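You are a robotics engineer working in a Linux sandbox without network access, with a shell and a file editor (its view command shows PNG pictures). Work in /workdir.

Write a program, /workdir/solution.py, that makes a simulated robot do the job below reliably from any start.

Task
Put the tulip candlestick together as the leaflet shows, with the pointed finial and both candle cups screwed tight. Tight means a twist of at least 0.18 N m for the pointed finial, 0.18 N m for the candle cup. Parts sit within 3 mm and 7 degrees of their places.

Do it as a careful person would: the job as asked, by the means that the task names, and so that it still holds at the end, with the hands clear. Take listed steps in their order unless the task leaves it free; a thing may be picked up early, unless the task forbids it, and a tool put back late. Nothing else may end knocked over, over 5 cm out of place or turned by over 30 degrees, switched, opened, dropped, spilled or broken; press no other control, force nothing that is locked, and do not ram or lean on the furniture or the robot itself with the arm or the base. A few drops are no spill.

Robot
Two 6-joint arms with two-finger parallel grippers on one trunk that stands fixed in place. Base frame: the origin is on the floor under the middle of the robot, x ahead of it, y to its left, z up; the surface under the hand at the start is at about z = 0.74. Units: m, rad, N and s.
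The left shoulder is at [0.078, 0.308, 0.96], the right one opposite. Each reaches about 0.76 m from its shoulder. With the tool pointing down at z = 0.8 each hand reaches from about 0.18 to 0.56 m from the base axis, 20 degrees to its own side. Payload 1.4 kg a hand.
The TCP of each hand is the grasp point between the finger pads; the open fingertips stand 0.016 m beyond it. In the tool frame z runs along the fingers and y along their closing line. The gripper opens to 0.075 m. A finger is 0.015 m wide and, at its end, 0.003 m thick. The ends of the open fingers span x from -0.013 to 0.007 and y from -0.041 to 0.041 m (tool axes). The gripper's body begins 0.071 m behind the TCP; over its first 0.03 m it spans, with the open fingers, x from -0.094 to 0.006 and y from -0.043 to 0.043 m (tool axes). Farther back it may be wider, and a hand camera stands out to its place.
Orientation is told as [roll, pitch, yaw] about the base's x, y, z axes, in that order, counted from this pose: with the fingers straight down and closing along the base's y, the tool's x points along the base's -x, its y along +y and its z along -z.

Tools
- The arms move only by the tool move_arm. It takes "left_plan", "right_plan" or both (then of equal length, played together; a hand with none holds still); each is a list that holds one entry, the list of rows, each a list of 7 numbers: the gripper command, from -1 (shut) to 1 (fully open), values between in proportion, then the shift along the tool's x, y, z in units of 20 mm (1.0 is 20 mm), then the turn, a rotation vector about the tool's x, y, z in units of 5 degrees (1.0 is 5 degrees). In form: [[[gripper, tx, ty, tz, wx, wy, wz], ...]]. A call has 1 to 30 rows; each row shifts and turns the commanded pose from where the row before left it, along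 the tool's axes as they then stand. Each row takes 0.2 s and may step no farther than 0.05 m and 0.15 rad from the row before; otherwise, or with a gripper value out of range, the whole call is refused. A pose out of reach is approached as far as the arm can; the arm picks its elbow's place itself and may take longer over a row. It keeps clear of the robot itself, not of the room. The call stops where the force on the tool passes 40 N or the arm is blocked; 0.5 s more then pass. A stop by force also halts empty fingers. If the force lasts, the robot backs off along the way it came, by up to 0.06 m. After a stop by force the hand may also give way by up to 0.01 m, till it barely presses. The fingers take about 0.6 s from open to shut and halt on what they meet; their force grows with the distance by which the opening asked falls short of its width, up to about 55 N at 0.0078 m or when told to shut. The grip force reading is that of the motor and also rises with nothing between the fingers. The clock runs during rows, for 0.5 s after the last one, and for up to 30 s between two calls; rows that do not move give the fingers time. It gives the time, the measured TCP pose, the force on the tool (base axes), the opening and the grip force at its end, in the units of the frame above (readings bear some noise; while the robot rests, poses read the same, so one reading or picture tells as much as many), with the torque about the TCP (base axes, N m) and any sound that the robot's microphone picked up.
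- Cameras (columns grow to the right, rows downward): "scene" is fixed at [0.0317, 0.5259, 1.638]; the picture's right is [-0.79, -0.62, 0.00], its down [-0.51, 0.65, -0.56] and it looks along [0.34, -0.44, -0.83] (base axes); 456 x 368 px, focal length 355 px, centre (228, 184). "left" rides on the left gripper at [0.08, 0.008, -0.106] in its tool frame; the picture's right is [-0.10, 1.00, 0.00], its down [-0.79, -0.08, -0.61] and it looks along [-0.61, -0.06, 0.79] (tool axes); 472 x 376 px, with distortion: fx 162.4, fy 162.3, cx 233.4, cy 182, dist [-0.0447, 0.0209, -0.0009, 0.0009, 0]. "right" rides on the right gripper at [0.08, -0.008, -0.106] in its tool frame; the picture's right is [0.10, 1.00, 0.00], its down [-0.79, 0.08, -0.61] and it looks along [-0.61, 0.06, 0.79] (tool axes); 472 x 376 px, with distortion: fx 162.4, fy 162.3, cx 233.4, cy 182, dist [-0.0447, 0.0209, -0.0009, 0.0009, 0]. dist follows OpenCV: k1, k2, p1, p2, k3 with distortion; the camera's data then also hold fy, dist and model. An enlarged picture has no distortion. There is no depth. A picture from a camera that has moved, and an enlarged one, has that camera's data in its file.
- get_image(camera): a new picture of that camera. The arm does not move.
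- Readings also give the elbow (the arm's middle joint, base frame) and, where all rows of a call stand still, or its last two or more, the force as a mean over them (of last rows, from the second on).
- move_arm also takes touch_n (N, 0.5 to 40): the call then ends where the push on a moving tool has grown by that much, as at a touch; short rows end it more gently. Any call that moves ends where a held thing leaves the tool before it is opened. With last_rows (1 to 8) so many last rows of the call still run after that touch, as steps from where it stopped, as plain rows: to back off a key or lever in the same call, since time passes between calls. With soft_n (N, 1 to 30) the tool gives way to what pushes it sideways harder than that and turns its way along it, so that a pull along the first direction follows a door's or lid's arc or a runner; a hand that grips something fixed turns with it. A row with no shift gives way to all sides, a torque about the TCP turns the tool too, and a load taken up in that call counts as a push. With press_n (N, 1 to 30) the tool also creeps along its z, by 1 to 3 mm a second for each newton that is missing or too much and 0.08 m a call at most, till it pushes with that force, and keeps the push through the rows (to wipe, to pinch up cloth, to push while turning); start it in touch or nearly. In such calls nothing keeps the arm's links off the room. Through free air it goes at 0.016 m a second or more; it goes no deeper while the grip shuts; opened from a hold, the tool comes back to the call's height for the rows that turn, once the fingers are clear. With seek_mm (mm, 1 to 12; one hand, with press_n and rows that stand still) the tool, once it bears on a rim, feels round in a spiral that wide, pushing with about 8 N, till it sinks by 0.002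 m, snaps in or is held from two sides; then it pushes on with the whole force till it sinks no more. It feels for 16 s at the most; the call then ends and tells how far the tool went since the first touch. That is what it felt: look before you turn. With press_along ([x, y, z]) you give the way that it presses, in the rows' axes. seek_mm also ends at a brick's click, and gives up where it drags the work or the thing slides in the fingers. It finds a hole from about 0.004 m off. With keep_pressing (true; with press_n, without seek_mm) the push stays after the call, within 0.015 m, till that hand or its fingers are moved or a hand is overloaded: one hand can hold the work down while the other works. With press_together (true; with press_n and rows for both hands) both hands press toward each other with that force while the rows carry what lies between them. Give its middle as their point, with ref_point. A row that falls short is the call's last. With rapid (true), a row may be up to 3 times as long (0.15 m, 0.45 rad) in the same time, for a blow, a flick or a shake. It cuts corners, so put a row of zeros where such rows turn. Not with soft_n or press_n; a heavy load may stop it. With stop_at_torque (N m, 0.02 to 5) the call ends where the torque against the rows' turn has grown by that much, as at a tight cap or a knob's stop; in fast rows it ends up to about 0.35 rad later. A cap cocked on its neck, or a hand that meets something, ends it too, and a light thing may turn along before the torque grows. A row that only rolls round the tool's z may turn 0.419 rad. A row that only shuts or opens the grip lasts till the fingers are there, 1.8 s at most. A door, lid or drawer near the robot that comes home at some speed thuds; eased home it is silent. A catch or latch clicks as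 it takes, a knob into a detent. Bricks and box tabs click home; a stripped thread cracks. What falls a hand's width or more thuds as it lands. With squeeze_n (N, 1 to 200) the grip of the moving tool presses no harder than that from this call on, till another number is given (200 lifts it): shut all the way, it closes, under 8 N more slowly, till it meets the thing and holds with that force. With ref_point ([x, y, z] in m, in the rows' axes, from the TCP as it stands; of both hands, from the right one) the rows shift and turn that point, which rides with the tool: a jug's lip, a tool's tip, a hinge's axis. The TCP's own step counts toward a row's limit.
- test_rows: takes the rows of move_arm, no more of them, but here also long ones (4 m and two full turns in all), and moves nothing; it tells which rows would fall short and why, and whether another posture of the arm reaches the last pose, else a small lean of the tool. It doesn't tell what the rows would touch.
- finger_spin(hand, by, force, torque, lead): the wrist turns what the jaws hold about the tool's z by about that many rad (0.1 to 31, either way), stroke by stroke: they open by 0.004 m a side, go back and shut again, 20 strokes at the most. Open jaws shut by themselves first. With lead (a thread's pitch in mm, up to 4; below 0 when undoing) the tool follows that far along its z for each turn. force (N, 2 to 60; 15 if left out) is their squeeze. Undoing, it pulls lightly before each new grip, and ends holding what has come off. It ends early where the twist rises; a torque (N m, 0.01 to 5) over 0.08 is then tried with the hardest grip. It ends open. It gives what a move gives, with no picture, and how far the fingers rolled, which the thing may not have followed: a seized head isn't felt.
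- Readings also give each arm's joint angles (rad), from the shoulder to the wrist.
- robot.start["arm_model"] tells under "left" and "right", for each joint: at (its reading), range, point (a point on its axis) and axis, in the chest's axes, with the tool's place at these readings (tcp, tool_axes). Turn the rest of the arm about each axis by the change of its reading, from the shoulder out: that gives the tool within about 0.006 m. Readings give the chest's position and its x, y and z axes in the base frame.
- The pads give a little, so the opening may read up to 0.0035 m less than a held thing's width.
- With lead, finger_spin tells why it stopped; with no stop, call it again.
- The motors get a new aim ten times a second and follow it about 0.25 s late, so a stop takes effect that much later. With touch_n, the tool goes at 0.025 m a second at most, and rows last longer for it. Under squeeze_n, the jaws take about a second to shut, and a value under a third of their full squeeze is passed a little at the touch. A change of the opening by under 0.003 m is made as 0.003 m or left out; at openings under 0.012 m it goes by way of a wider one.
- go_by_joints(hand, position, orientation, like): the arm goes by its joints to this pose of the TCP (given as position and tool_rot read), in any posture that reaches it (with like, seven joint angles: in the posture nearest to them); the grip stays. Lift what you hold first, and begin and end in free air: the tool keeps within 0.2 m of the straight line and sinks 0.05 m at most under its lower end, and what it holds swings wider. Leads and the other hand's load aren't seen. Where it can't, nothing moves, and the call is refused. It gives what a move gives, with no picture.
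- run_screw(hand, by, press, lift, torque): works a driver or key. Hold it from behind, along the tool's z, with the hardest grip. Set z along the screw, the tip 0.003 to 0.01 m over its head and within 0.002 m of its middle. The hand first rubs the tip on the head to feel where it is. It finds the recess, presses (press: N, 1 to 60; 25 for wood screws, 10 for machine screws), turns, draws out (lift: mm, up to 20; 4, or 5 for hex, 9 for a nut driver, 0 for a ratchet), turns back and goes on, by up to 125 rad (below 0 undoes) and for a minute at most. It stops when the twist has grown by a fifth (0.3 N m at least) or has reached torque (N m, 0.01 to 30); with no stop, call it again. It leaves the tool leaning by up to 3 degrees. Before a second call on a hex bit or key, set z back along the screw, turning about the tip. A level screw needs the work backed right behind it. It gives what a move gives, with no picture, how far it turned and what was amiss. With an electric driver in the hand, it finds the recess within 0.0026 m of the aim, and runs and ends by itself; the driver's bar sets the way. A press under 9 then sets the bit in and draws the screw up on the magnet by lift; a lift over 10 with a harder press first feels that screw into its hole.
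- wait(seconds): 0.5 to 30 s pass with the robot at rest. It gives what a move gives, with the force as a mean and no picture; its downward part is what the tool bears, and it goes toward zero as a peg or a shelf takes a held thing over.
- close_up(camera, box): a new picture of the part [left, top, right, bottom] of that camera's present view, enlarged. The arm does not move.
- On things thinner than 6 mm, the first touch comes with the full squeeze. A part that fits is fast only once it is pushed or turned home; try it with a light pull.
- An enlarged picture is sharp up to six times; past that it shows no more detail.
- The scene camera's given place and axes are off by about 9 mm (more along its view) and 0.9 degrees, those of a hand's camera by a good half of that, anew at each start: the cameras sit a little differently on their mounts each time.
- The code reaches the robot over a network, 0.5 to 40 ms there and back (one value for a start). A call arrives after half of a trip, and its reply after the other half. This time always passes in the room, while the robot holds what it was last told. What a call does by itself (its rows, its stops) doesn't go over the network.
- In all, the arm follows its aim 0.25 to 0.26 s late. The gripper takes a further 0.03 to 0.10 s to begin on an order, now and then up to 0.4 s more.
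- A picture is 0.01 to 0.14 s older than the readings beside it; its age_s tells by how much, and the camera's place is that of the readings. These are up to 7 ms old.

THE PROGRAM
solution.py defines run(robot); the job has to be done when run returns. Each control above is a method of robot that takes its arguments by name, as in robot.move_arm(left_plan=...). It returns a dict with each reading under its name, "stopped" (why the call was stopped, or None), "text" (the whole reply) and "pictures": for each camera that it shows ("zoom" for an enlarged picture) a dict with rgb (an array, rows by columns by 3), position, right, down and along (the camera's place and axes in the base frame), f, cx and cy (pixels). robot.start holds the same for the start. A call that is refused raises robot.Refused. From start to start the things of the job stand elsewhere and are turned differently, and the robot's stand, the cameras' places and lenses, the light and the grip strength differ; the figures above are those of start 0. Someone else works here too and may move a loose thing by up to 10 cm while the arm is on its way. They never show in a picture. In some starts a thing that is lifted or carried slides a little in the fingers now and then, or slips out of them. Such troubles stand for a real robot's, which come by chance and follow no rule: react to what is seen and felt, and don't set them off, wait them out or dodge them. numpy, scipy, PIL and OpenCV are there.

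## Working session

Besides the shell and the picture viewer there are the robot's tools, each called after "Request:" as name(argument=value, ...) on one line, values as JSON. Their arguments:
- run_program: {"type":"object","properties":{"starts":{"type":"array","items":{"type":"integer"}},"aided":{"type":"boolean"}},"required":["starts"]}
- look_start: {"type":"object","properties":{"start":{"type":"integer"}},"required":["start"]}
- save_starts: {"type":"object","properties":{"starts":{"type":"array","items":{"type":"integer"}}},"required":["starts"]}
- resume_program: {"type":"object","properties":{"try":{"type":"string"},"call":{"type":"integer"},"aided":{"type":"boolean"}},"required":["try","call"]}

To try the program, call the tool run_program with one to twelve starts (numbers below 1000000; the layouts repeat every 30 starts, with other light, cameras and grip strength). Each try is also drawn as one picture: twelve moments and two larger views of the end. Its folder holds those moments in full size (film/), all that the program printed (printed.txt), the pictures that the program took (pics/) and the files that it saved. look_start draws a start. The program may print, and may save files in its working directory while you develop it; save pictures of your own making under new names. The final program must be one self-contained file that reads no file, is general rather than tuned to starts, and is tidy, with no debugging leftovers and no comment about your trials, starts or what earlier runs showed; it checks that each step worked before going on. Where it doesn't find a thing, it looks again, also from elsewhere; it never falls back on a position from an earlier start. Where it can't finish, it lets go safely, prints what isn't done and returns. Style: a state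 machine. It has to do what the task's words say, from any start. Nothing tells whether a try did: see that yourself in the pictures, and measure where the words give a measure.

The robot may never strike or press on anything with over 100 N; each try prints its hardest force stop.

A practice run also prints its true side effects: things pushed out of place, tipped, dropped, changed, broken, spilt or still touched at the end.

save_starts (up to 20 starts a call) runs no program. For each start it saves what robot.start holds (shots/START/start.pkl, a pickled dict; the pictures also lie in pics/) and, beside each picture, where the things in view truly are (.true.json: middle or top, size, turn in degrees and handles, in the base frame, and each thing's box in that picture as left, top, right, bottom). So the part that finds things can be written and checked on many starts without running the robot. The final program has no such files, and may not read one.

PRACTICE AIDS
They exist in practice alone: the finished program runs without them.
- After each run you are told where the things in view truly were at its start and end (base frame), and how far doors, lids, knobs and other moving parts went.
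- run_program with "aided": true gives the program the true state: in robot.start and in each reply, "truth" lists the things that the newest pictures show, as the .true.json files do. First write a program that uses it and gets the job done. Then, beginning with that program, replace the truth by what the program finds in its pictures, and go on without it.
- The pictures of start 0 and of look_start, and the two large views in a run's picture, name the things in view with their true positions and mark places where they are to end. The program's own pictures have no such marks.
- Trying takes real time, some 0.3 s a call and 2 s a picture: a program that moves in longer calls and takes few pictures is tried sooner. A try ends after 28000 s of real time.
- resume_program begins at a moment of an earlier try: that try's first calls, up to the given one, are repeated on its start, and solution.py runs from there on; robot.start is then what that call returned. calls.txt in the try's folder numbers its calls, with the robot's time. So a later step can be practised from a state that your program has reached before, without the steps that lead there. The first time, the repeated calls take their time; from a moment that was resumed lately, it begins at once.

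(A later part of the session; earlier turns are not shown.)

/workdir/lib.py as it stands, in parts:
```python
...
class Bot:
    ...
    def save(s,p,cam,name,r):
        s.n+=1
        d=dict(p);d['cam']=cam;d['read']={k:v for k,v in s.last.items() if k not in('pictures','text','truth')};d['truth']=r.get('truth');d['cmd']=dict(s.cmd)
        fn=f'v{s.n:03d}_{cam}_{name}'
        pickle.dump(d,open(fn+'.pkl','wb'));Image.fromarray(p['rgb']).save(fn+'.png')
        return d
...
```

View /workdir/tmp/ends_056_0.png

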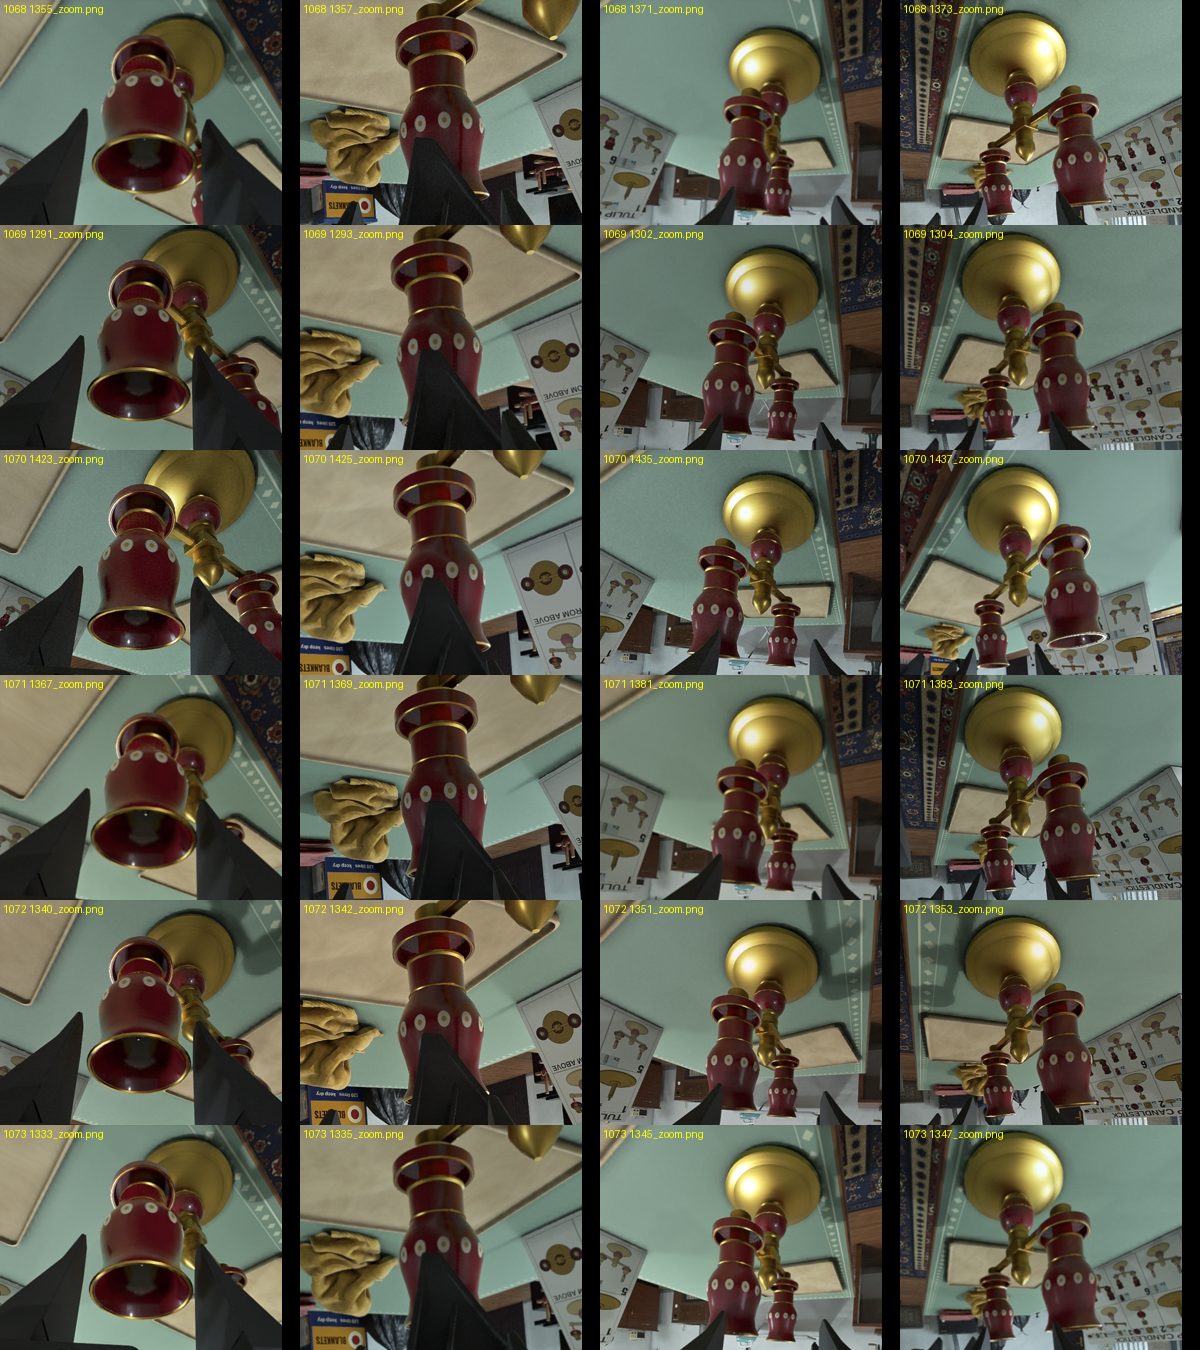

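View /workdir/tmp/ends_056_1.png

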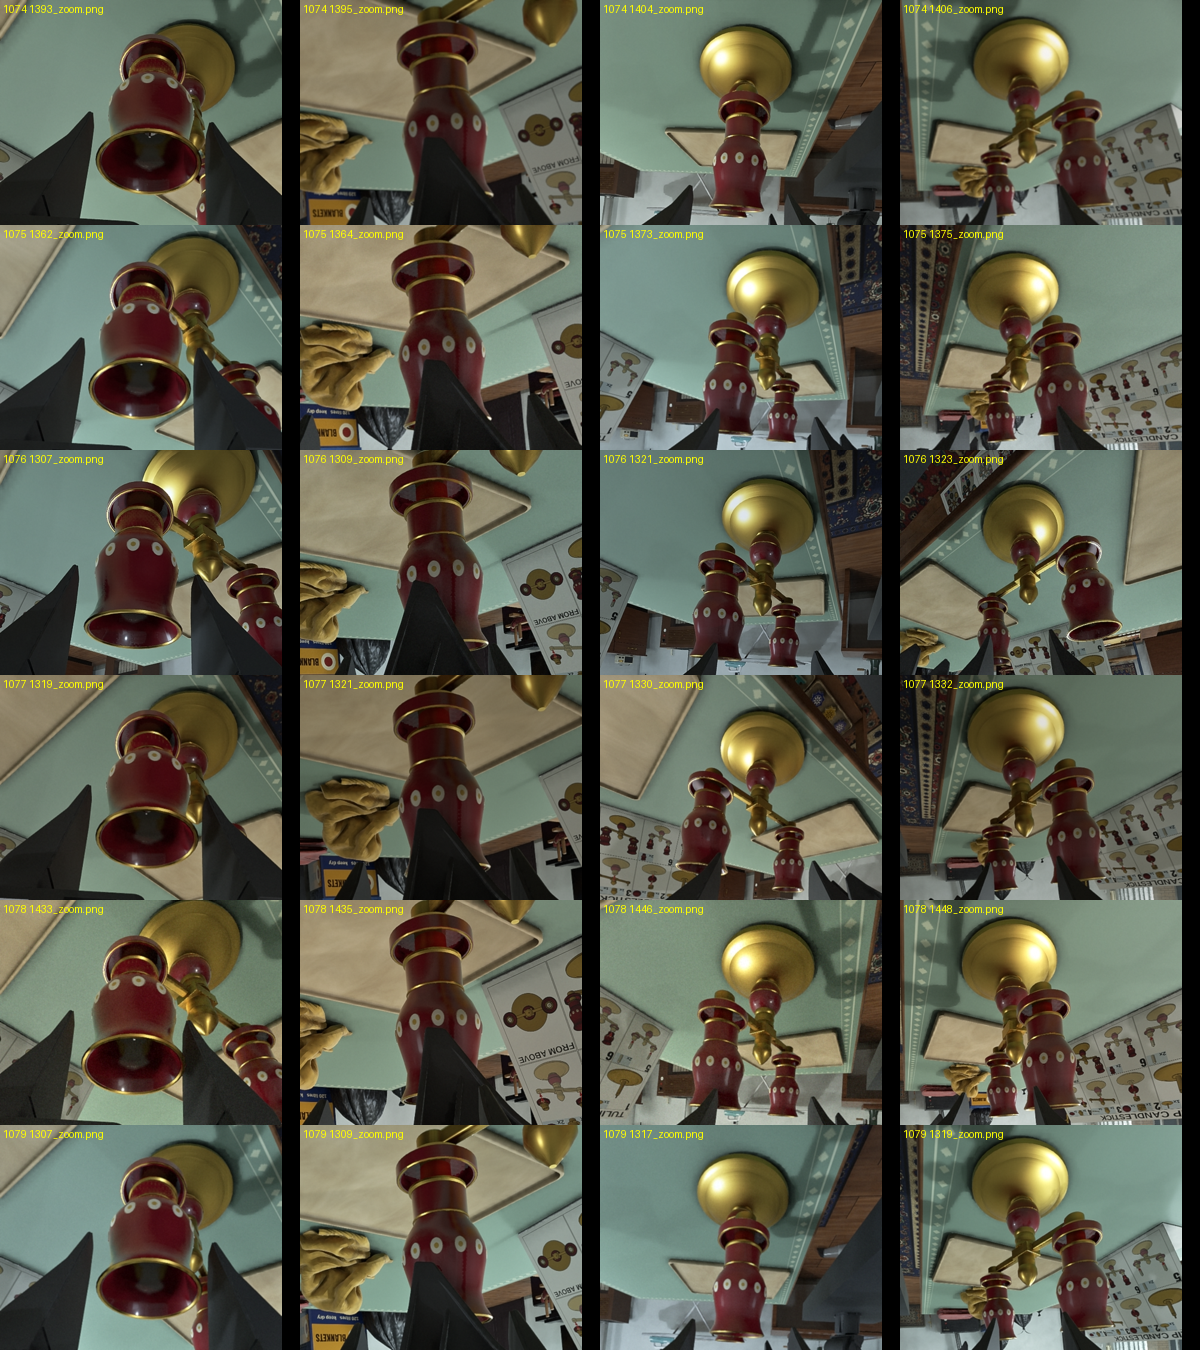

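```bash
cd /workdir && python3 - <<'E'
import glob,os,re
from PIL import Image, ImageDraw
d='runs/056_start1071'
z=sorted(glob.glob(d+'/pics/*_zoom.png'),key=lambda p:int(os.path.basename(p).split('_')[0]))
z=z[-48:]
W,H=160,130
sheet=Image.new('RGB',(W*8,H*6))
for i,p in enumerate(z):
    im=Image.open(p).convert('RGB'); im.thumbnail((W,H))
    sheet.paste(im,(i%8*W,i//8*H))
    ImageDraw.Draw(sheet).text((i%8*W+3,i//8*H+3),str(i-48),fill=(255,255,0))
sheet.save('tmp/ends_056_seq.png')
E
```

```text
(no output)
```

View /workdir/tmp/ends_056_seq.png

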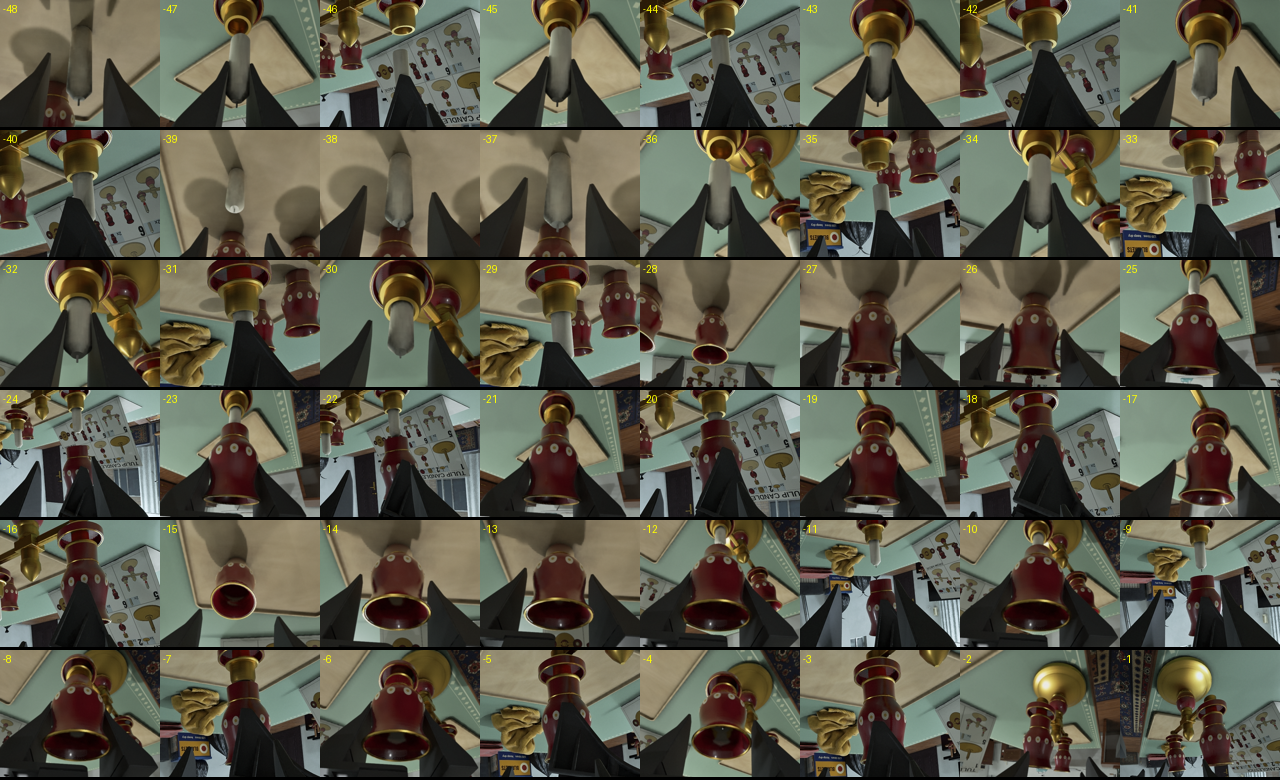

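```bash
cd /workdir && python3 - <<'E'
import glob,os,re
from PIL import Image, ImageDraw
runs=sorted(glob.glob('runs/056_start*'))
W,H=210,170
sheet=Image.new('RGB',(W*6,H*8))
for i,d in enumerate(runs):
    z=sorted(glob.glob(d+'/pics/*_zoom.png'),key=lambda p:int(os.path.basename(p).split('_')[0]))
    for j,k in enumerate((-24,-22,-11,-9)):
        im=Image.open(z[k]).convert('RGB'); im.thumbnail((W,H))
        x,y=(i%3*2+j%2)*W,(i//3*2+j//2)*H
        sheet.paste(im,(x,y))
        ImageDraw.Draw(sheet).text((x+3,y+3),f'{d[-4:]} {k}',fill=(255,255,0))
sheet.save('tmp/ends_056_candles.png')
E
python3 -m pyflakes solution.py 2>&1 | head; grep -nE "open\(|pickle|truth|imwrite|\.save\(|np\.load|start [0-9]|trial|debug" solution.py; cmp solution.py main.py && echo final-in-place
```

```text
python3.13: No module named pyflakes
final-in-place
```

View /workdir/tmp/ends_056_candles.png

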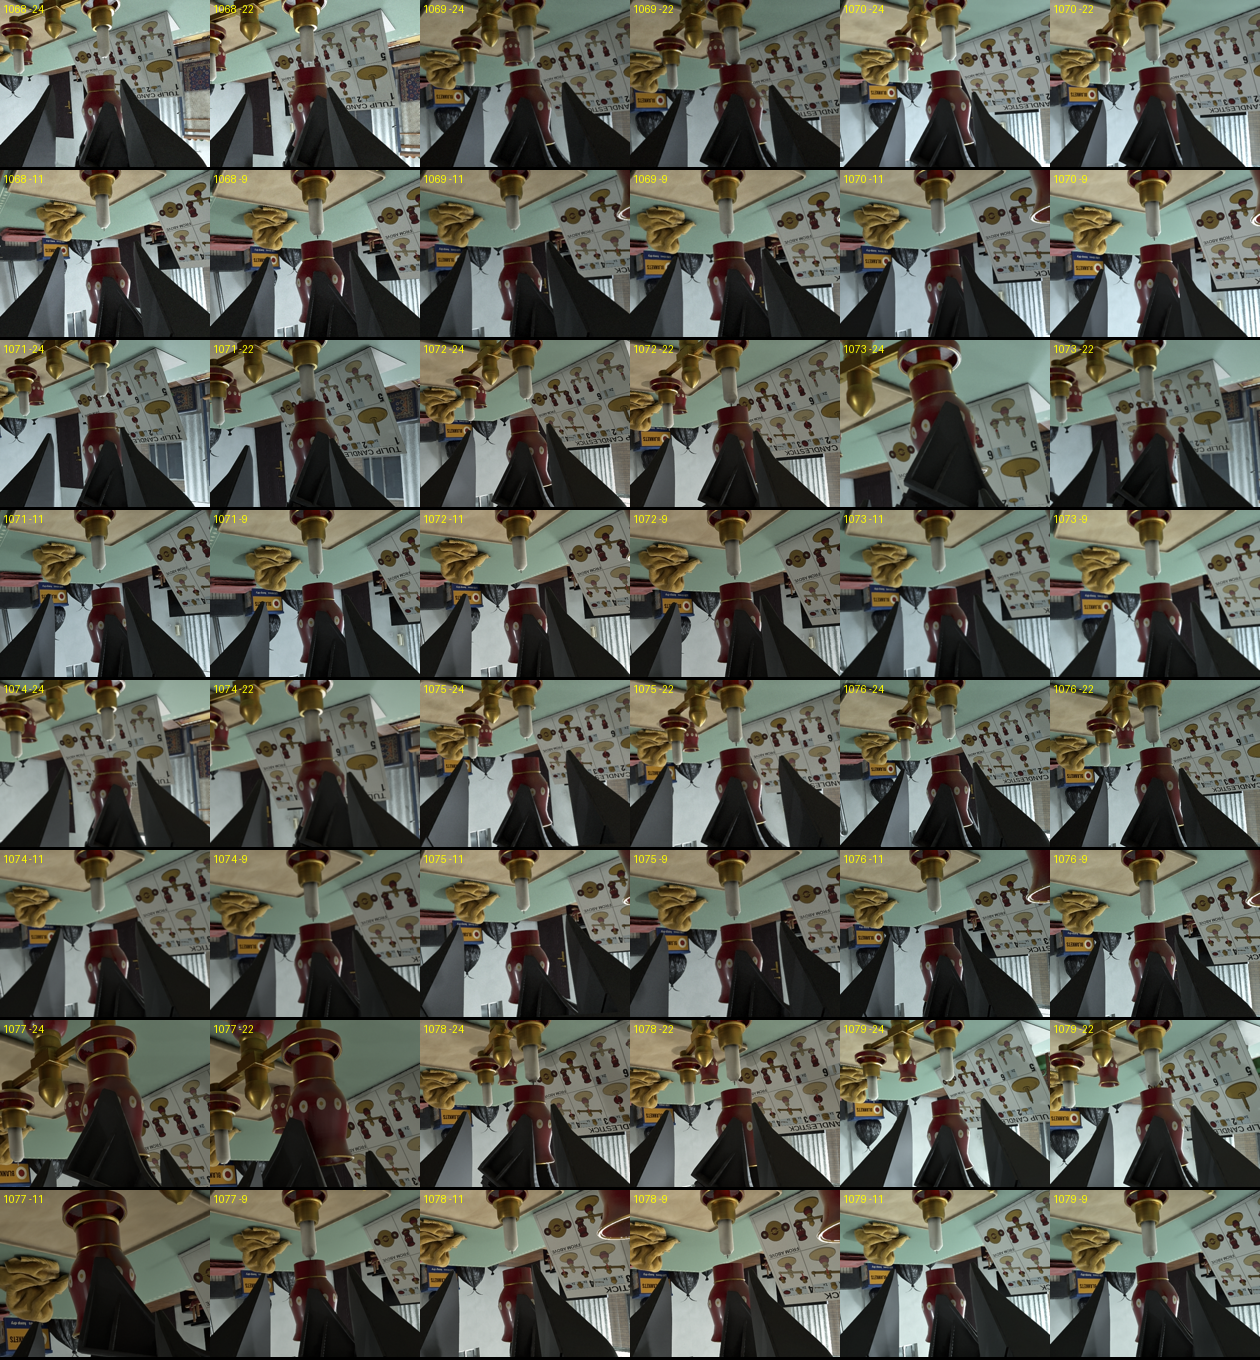

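```bash
cd /workdir && python3 - <<'E'
import glob,os,re
from PIL import Image, ImageDraw
d='runs/056_start1077'
z=sorted(glob.glob(d+'/pics/*_zoom.png'),key=lambda p:int(os.path.basename(p).split('_')[0]))
z=z[-36:]
W,H=200,160
sheet=Image.new('RGB',(W*6,H*6))
for i,p in enumerate(z):
    im=Image.open(p).convert('RGB'); im.thumbnail((W,H))
    sheet.paste(im,(i%6*W,i//6*H))
    ImageDraw.Draw(sheet).text((i%6*W+3,i//6*H+3),str(i-36),fill=(255,255,0))
sheet.save('tmp/ends_056_1077.png')
E
```

```text
(no output)
```

View /workdir/tmp/ends_056_1077.png

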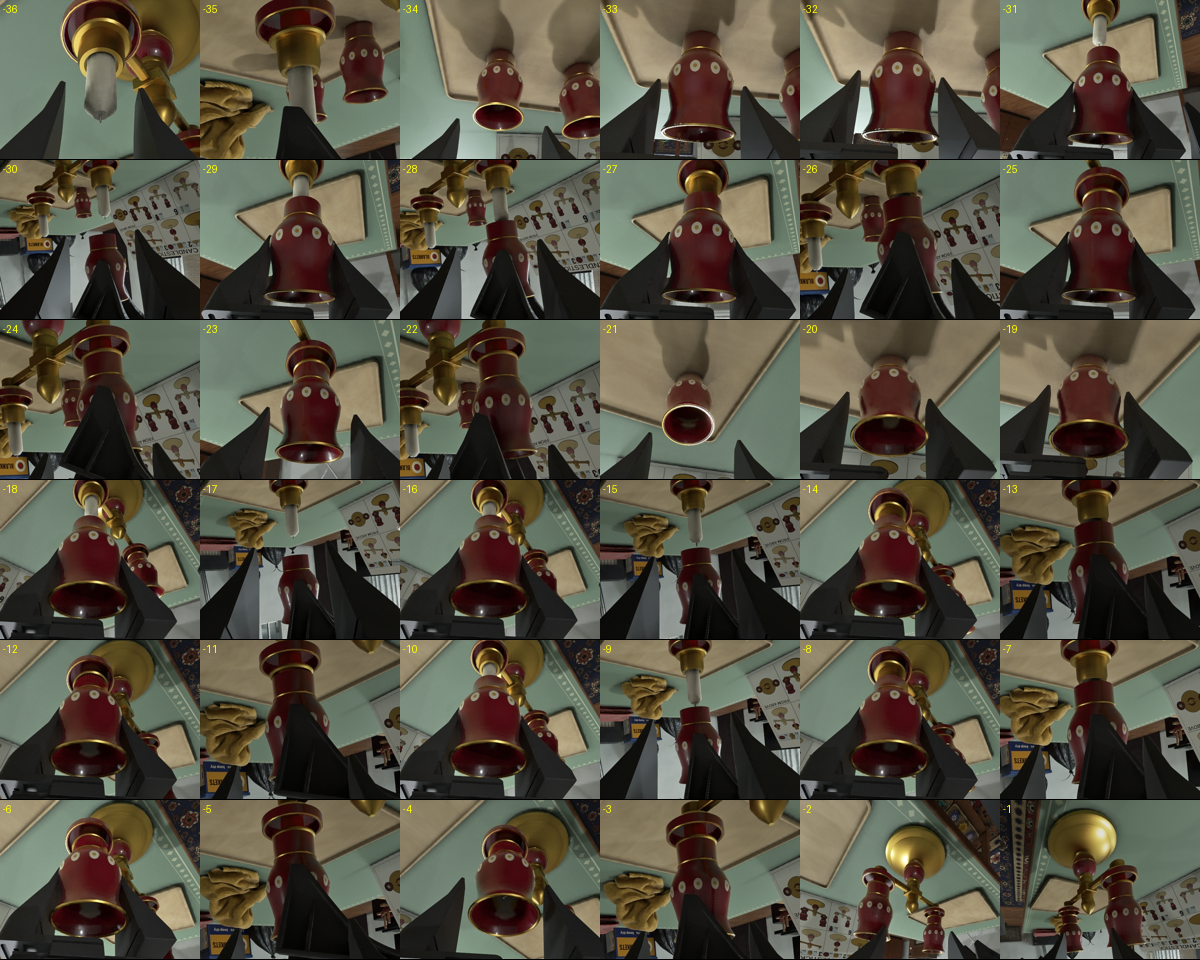

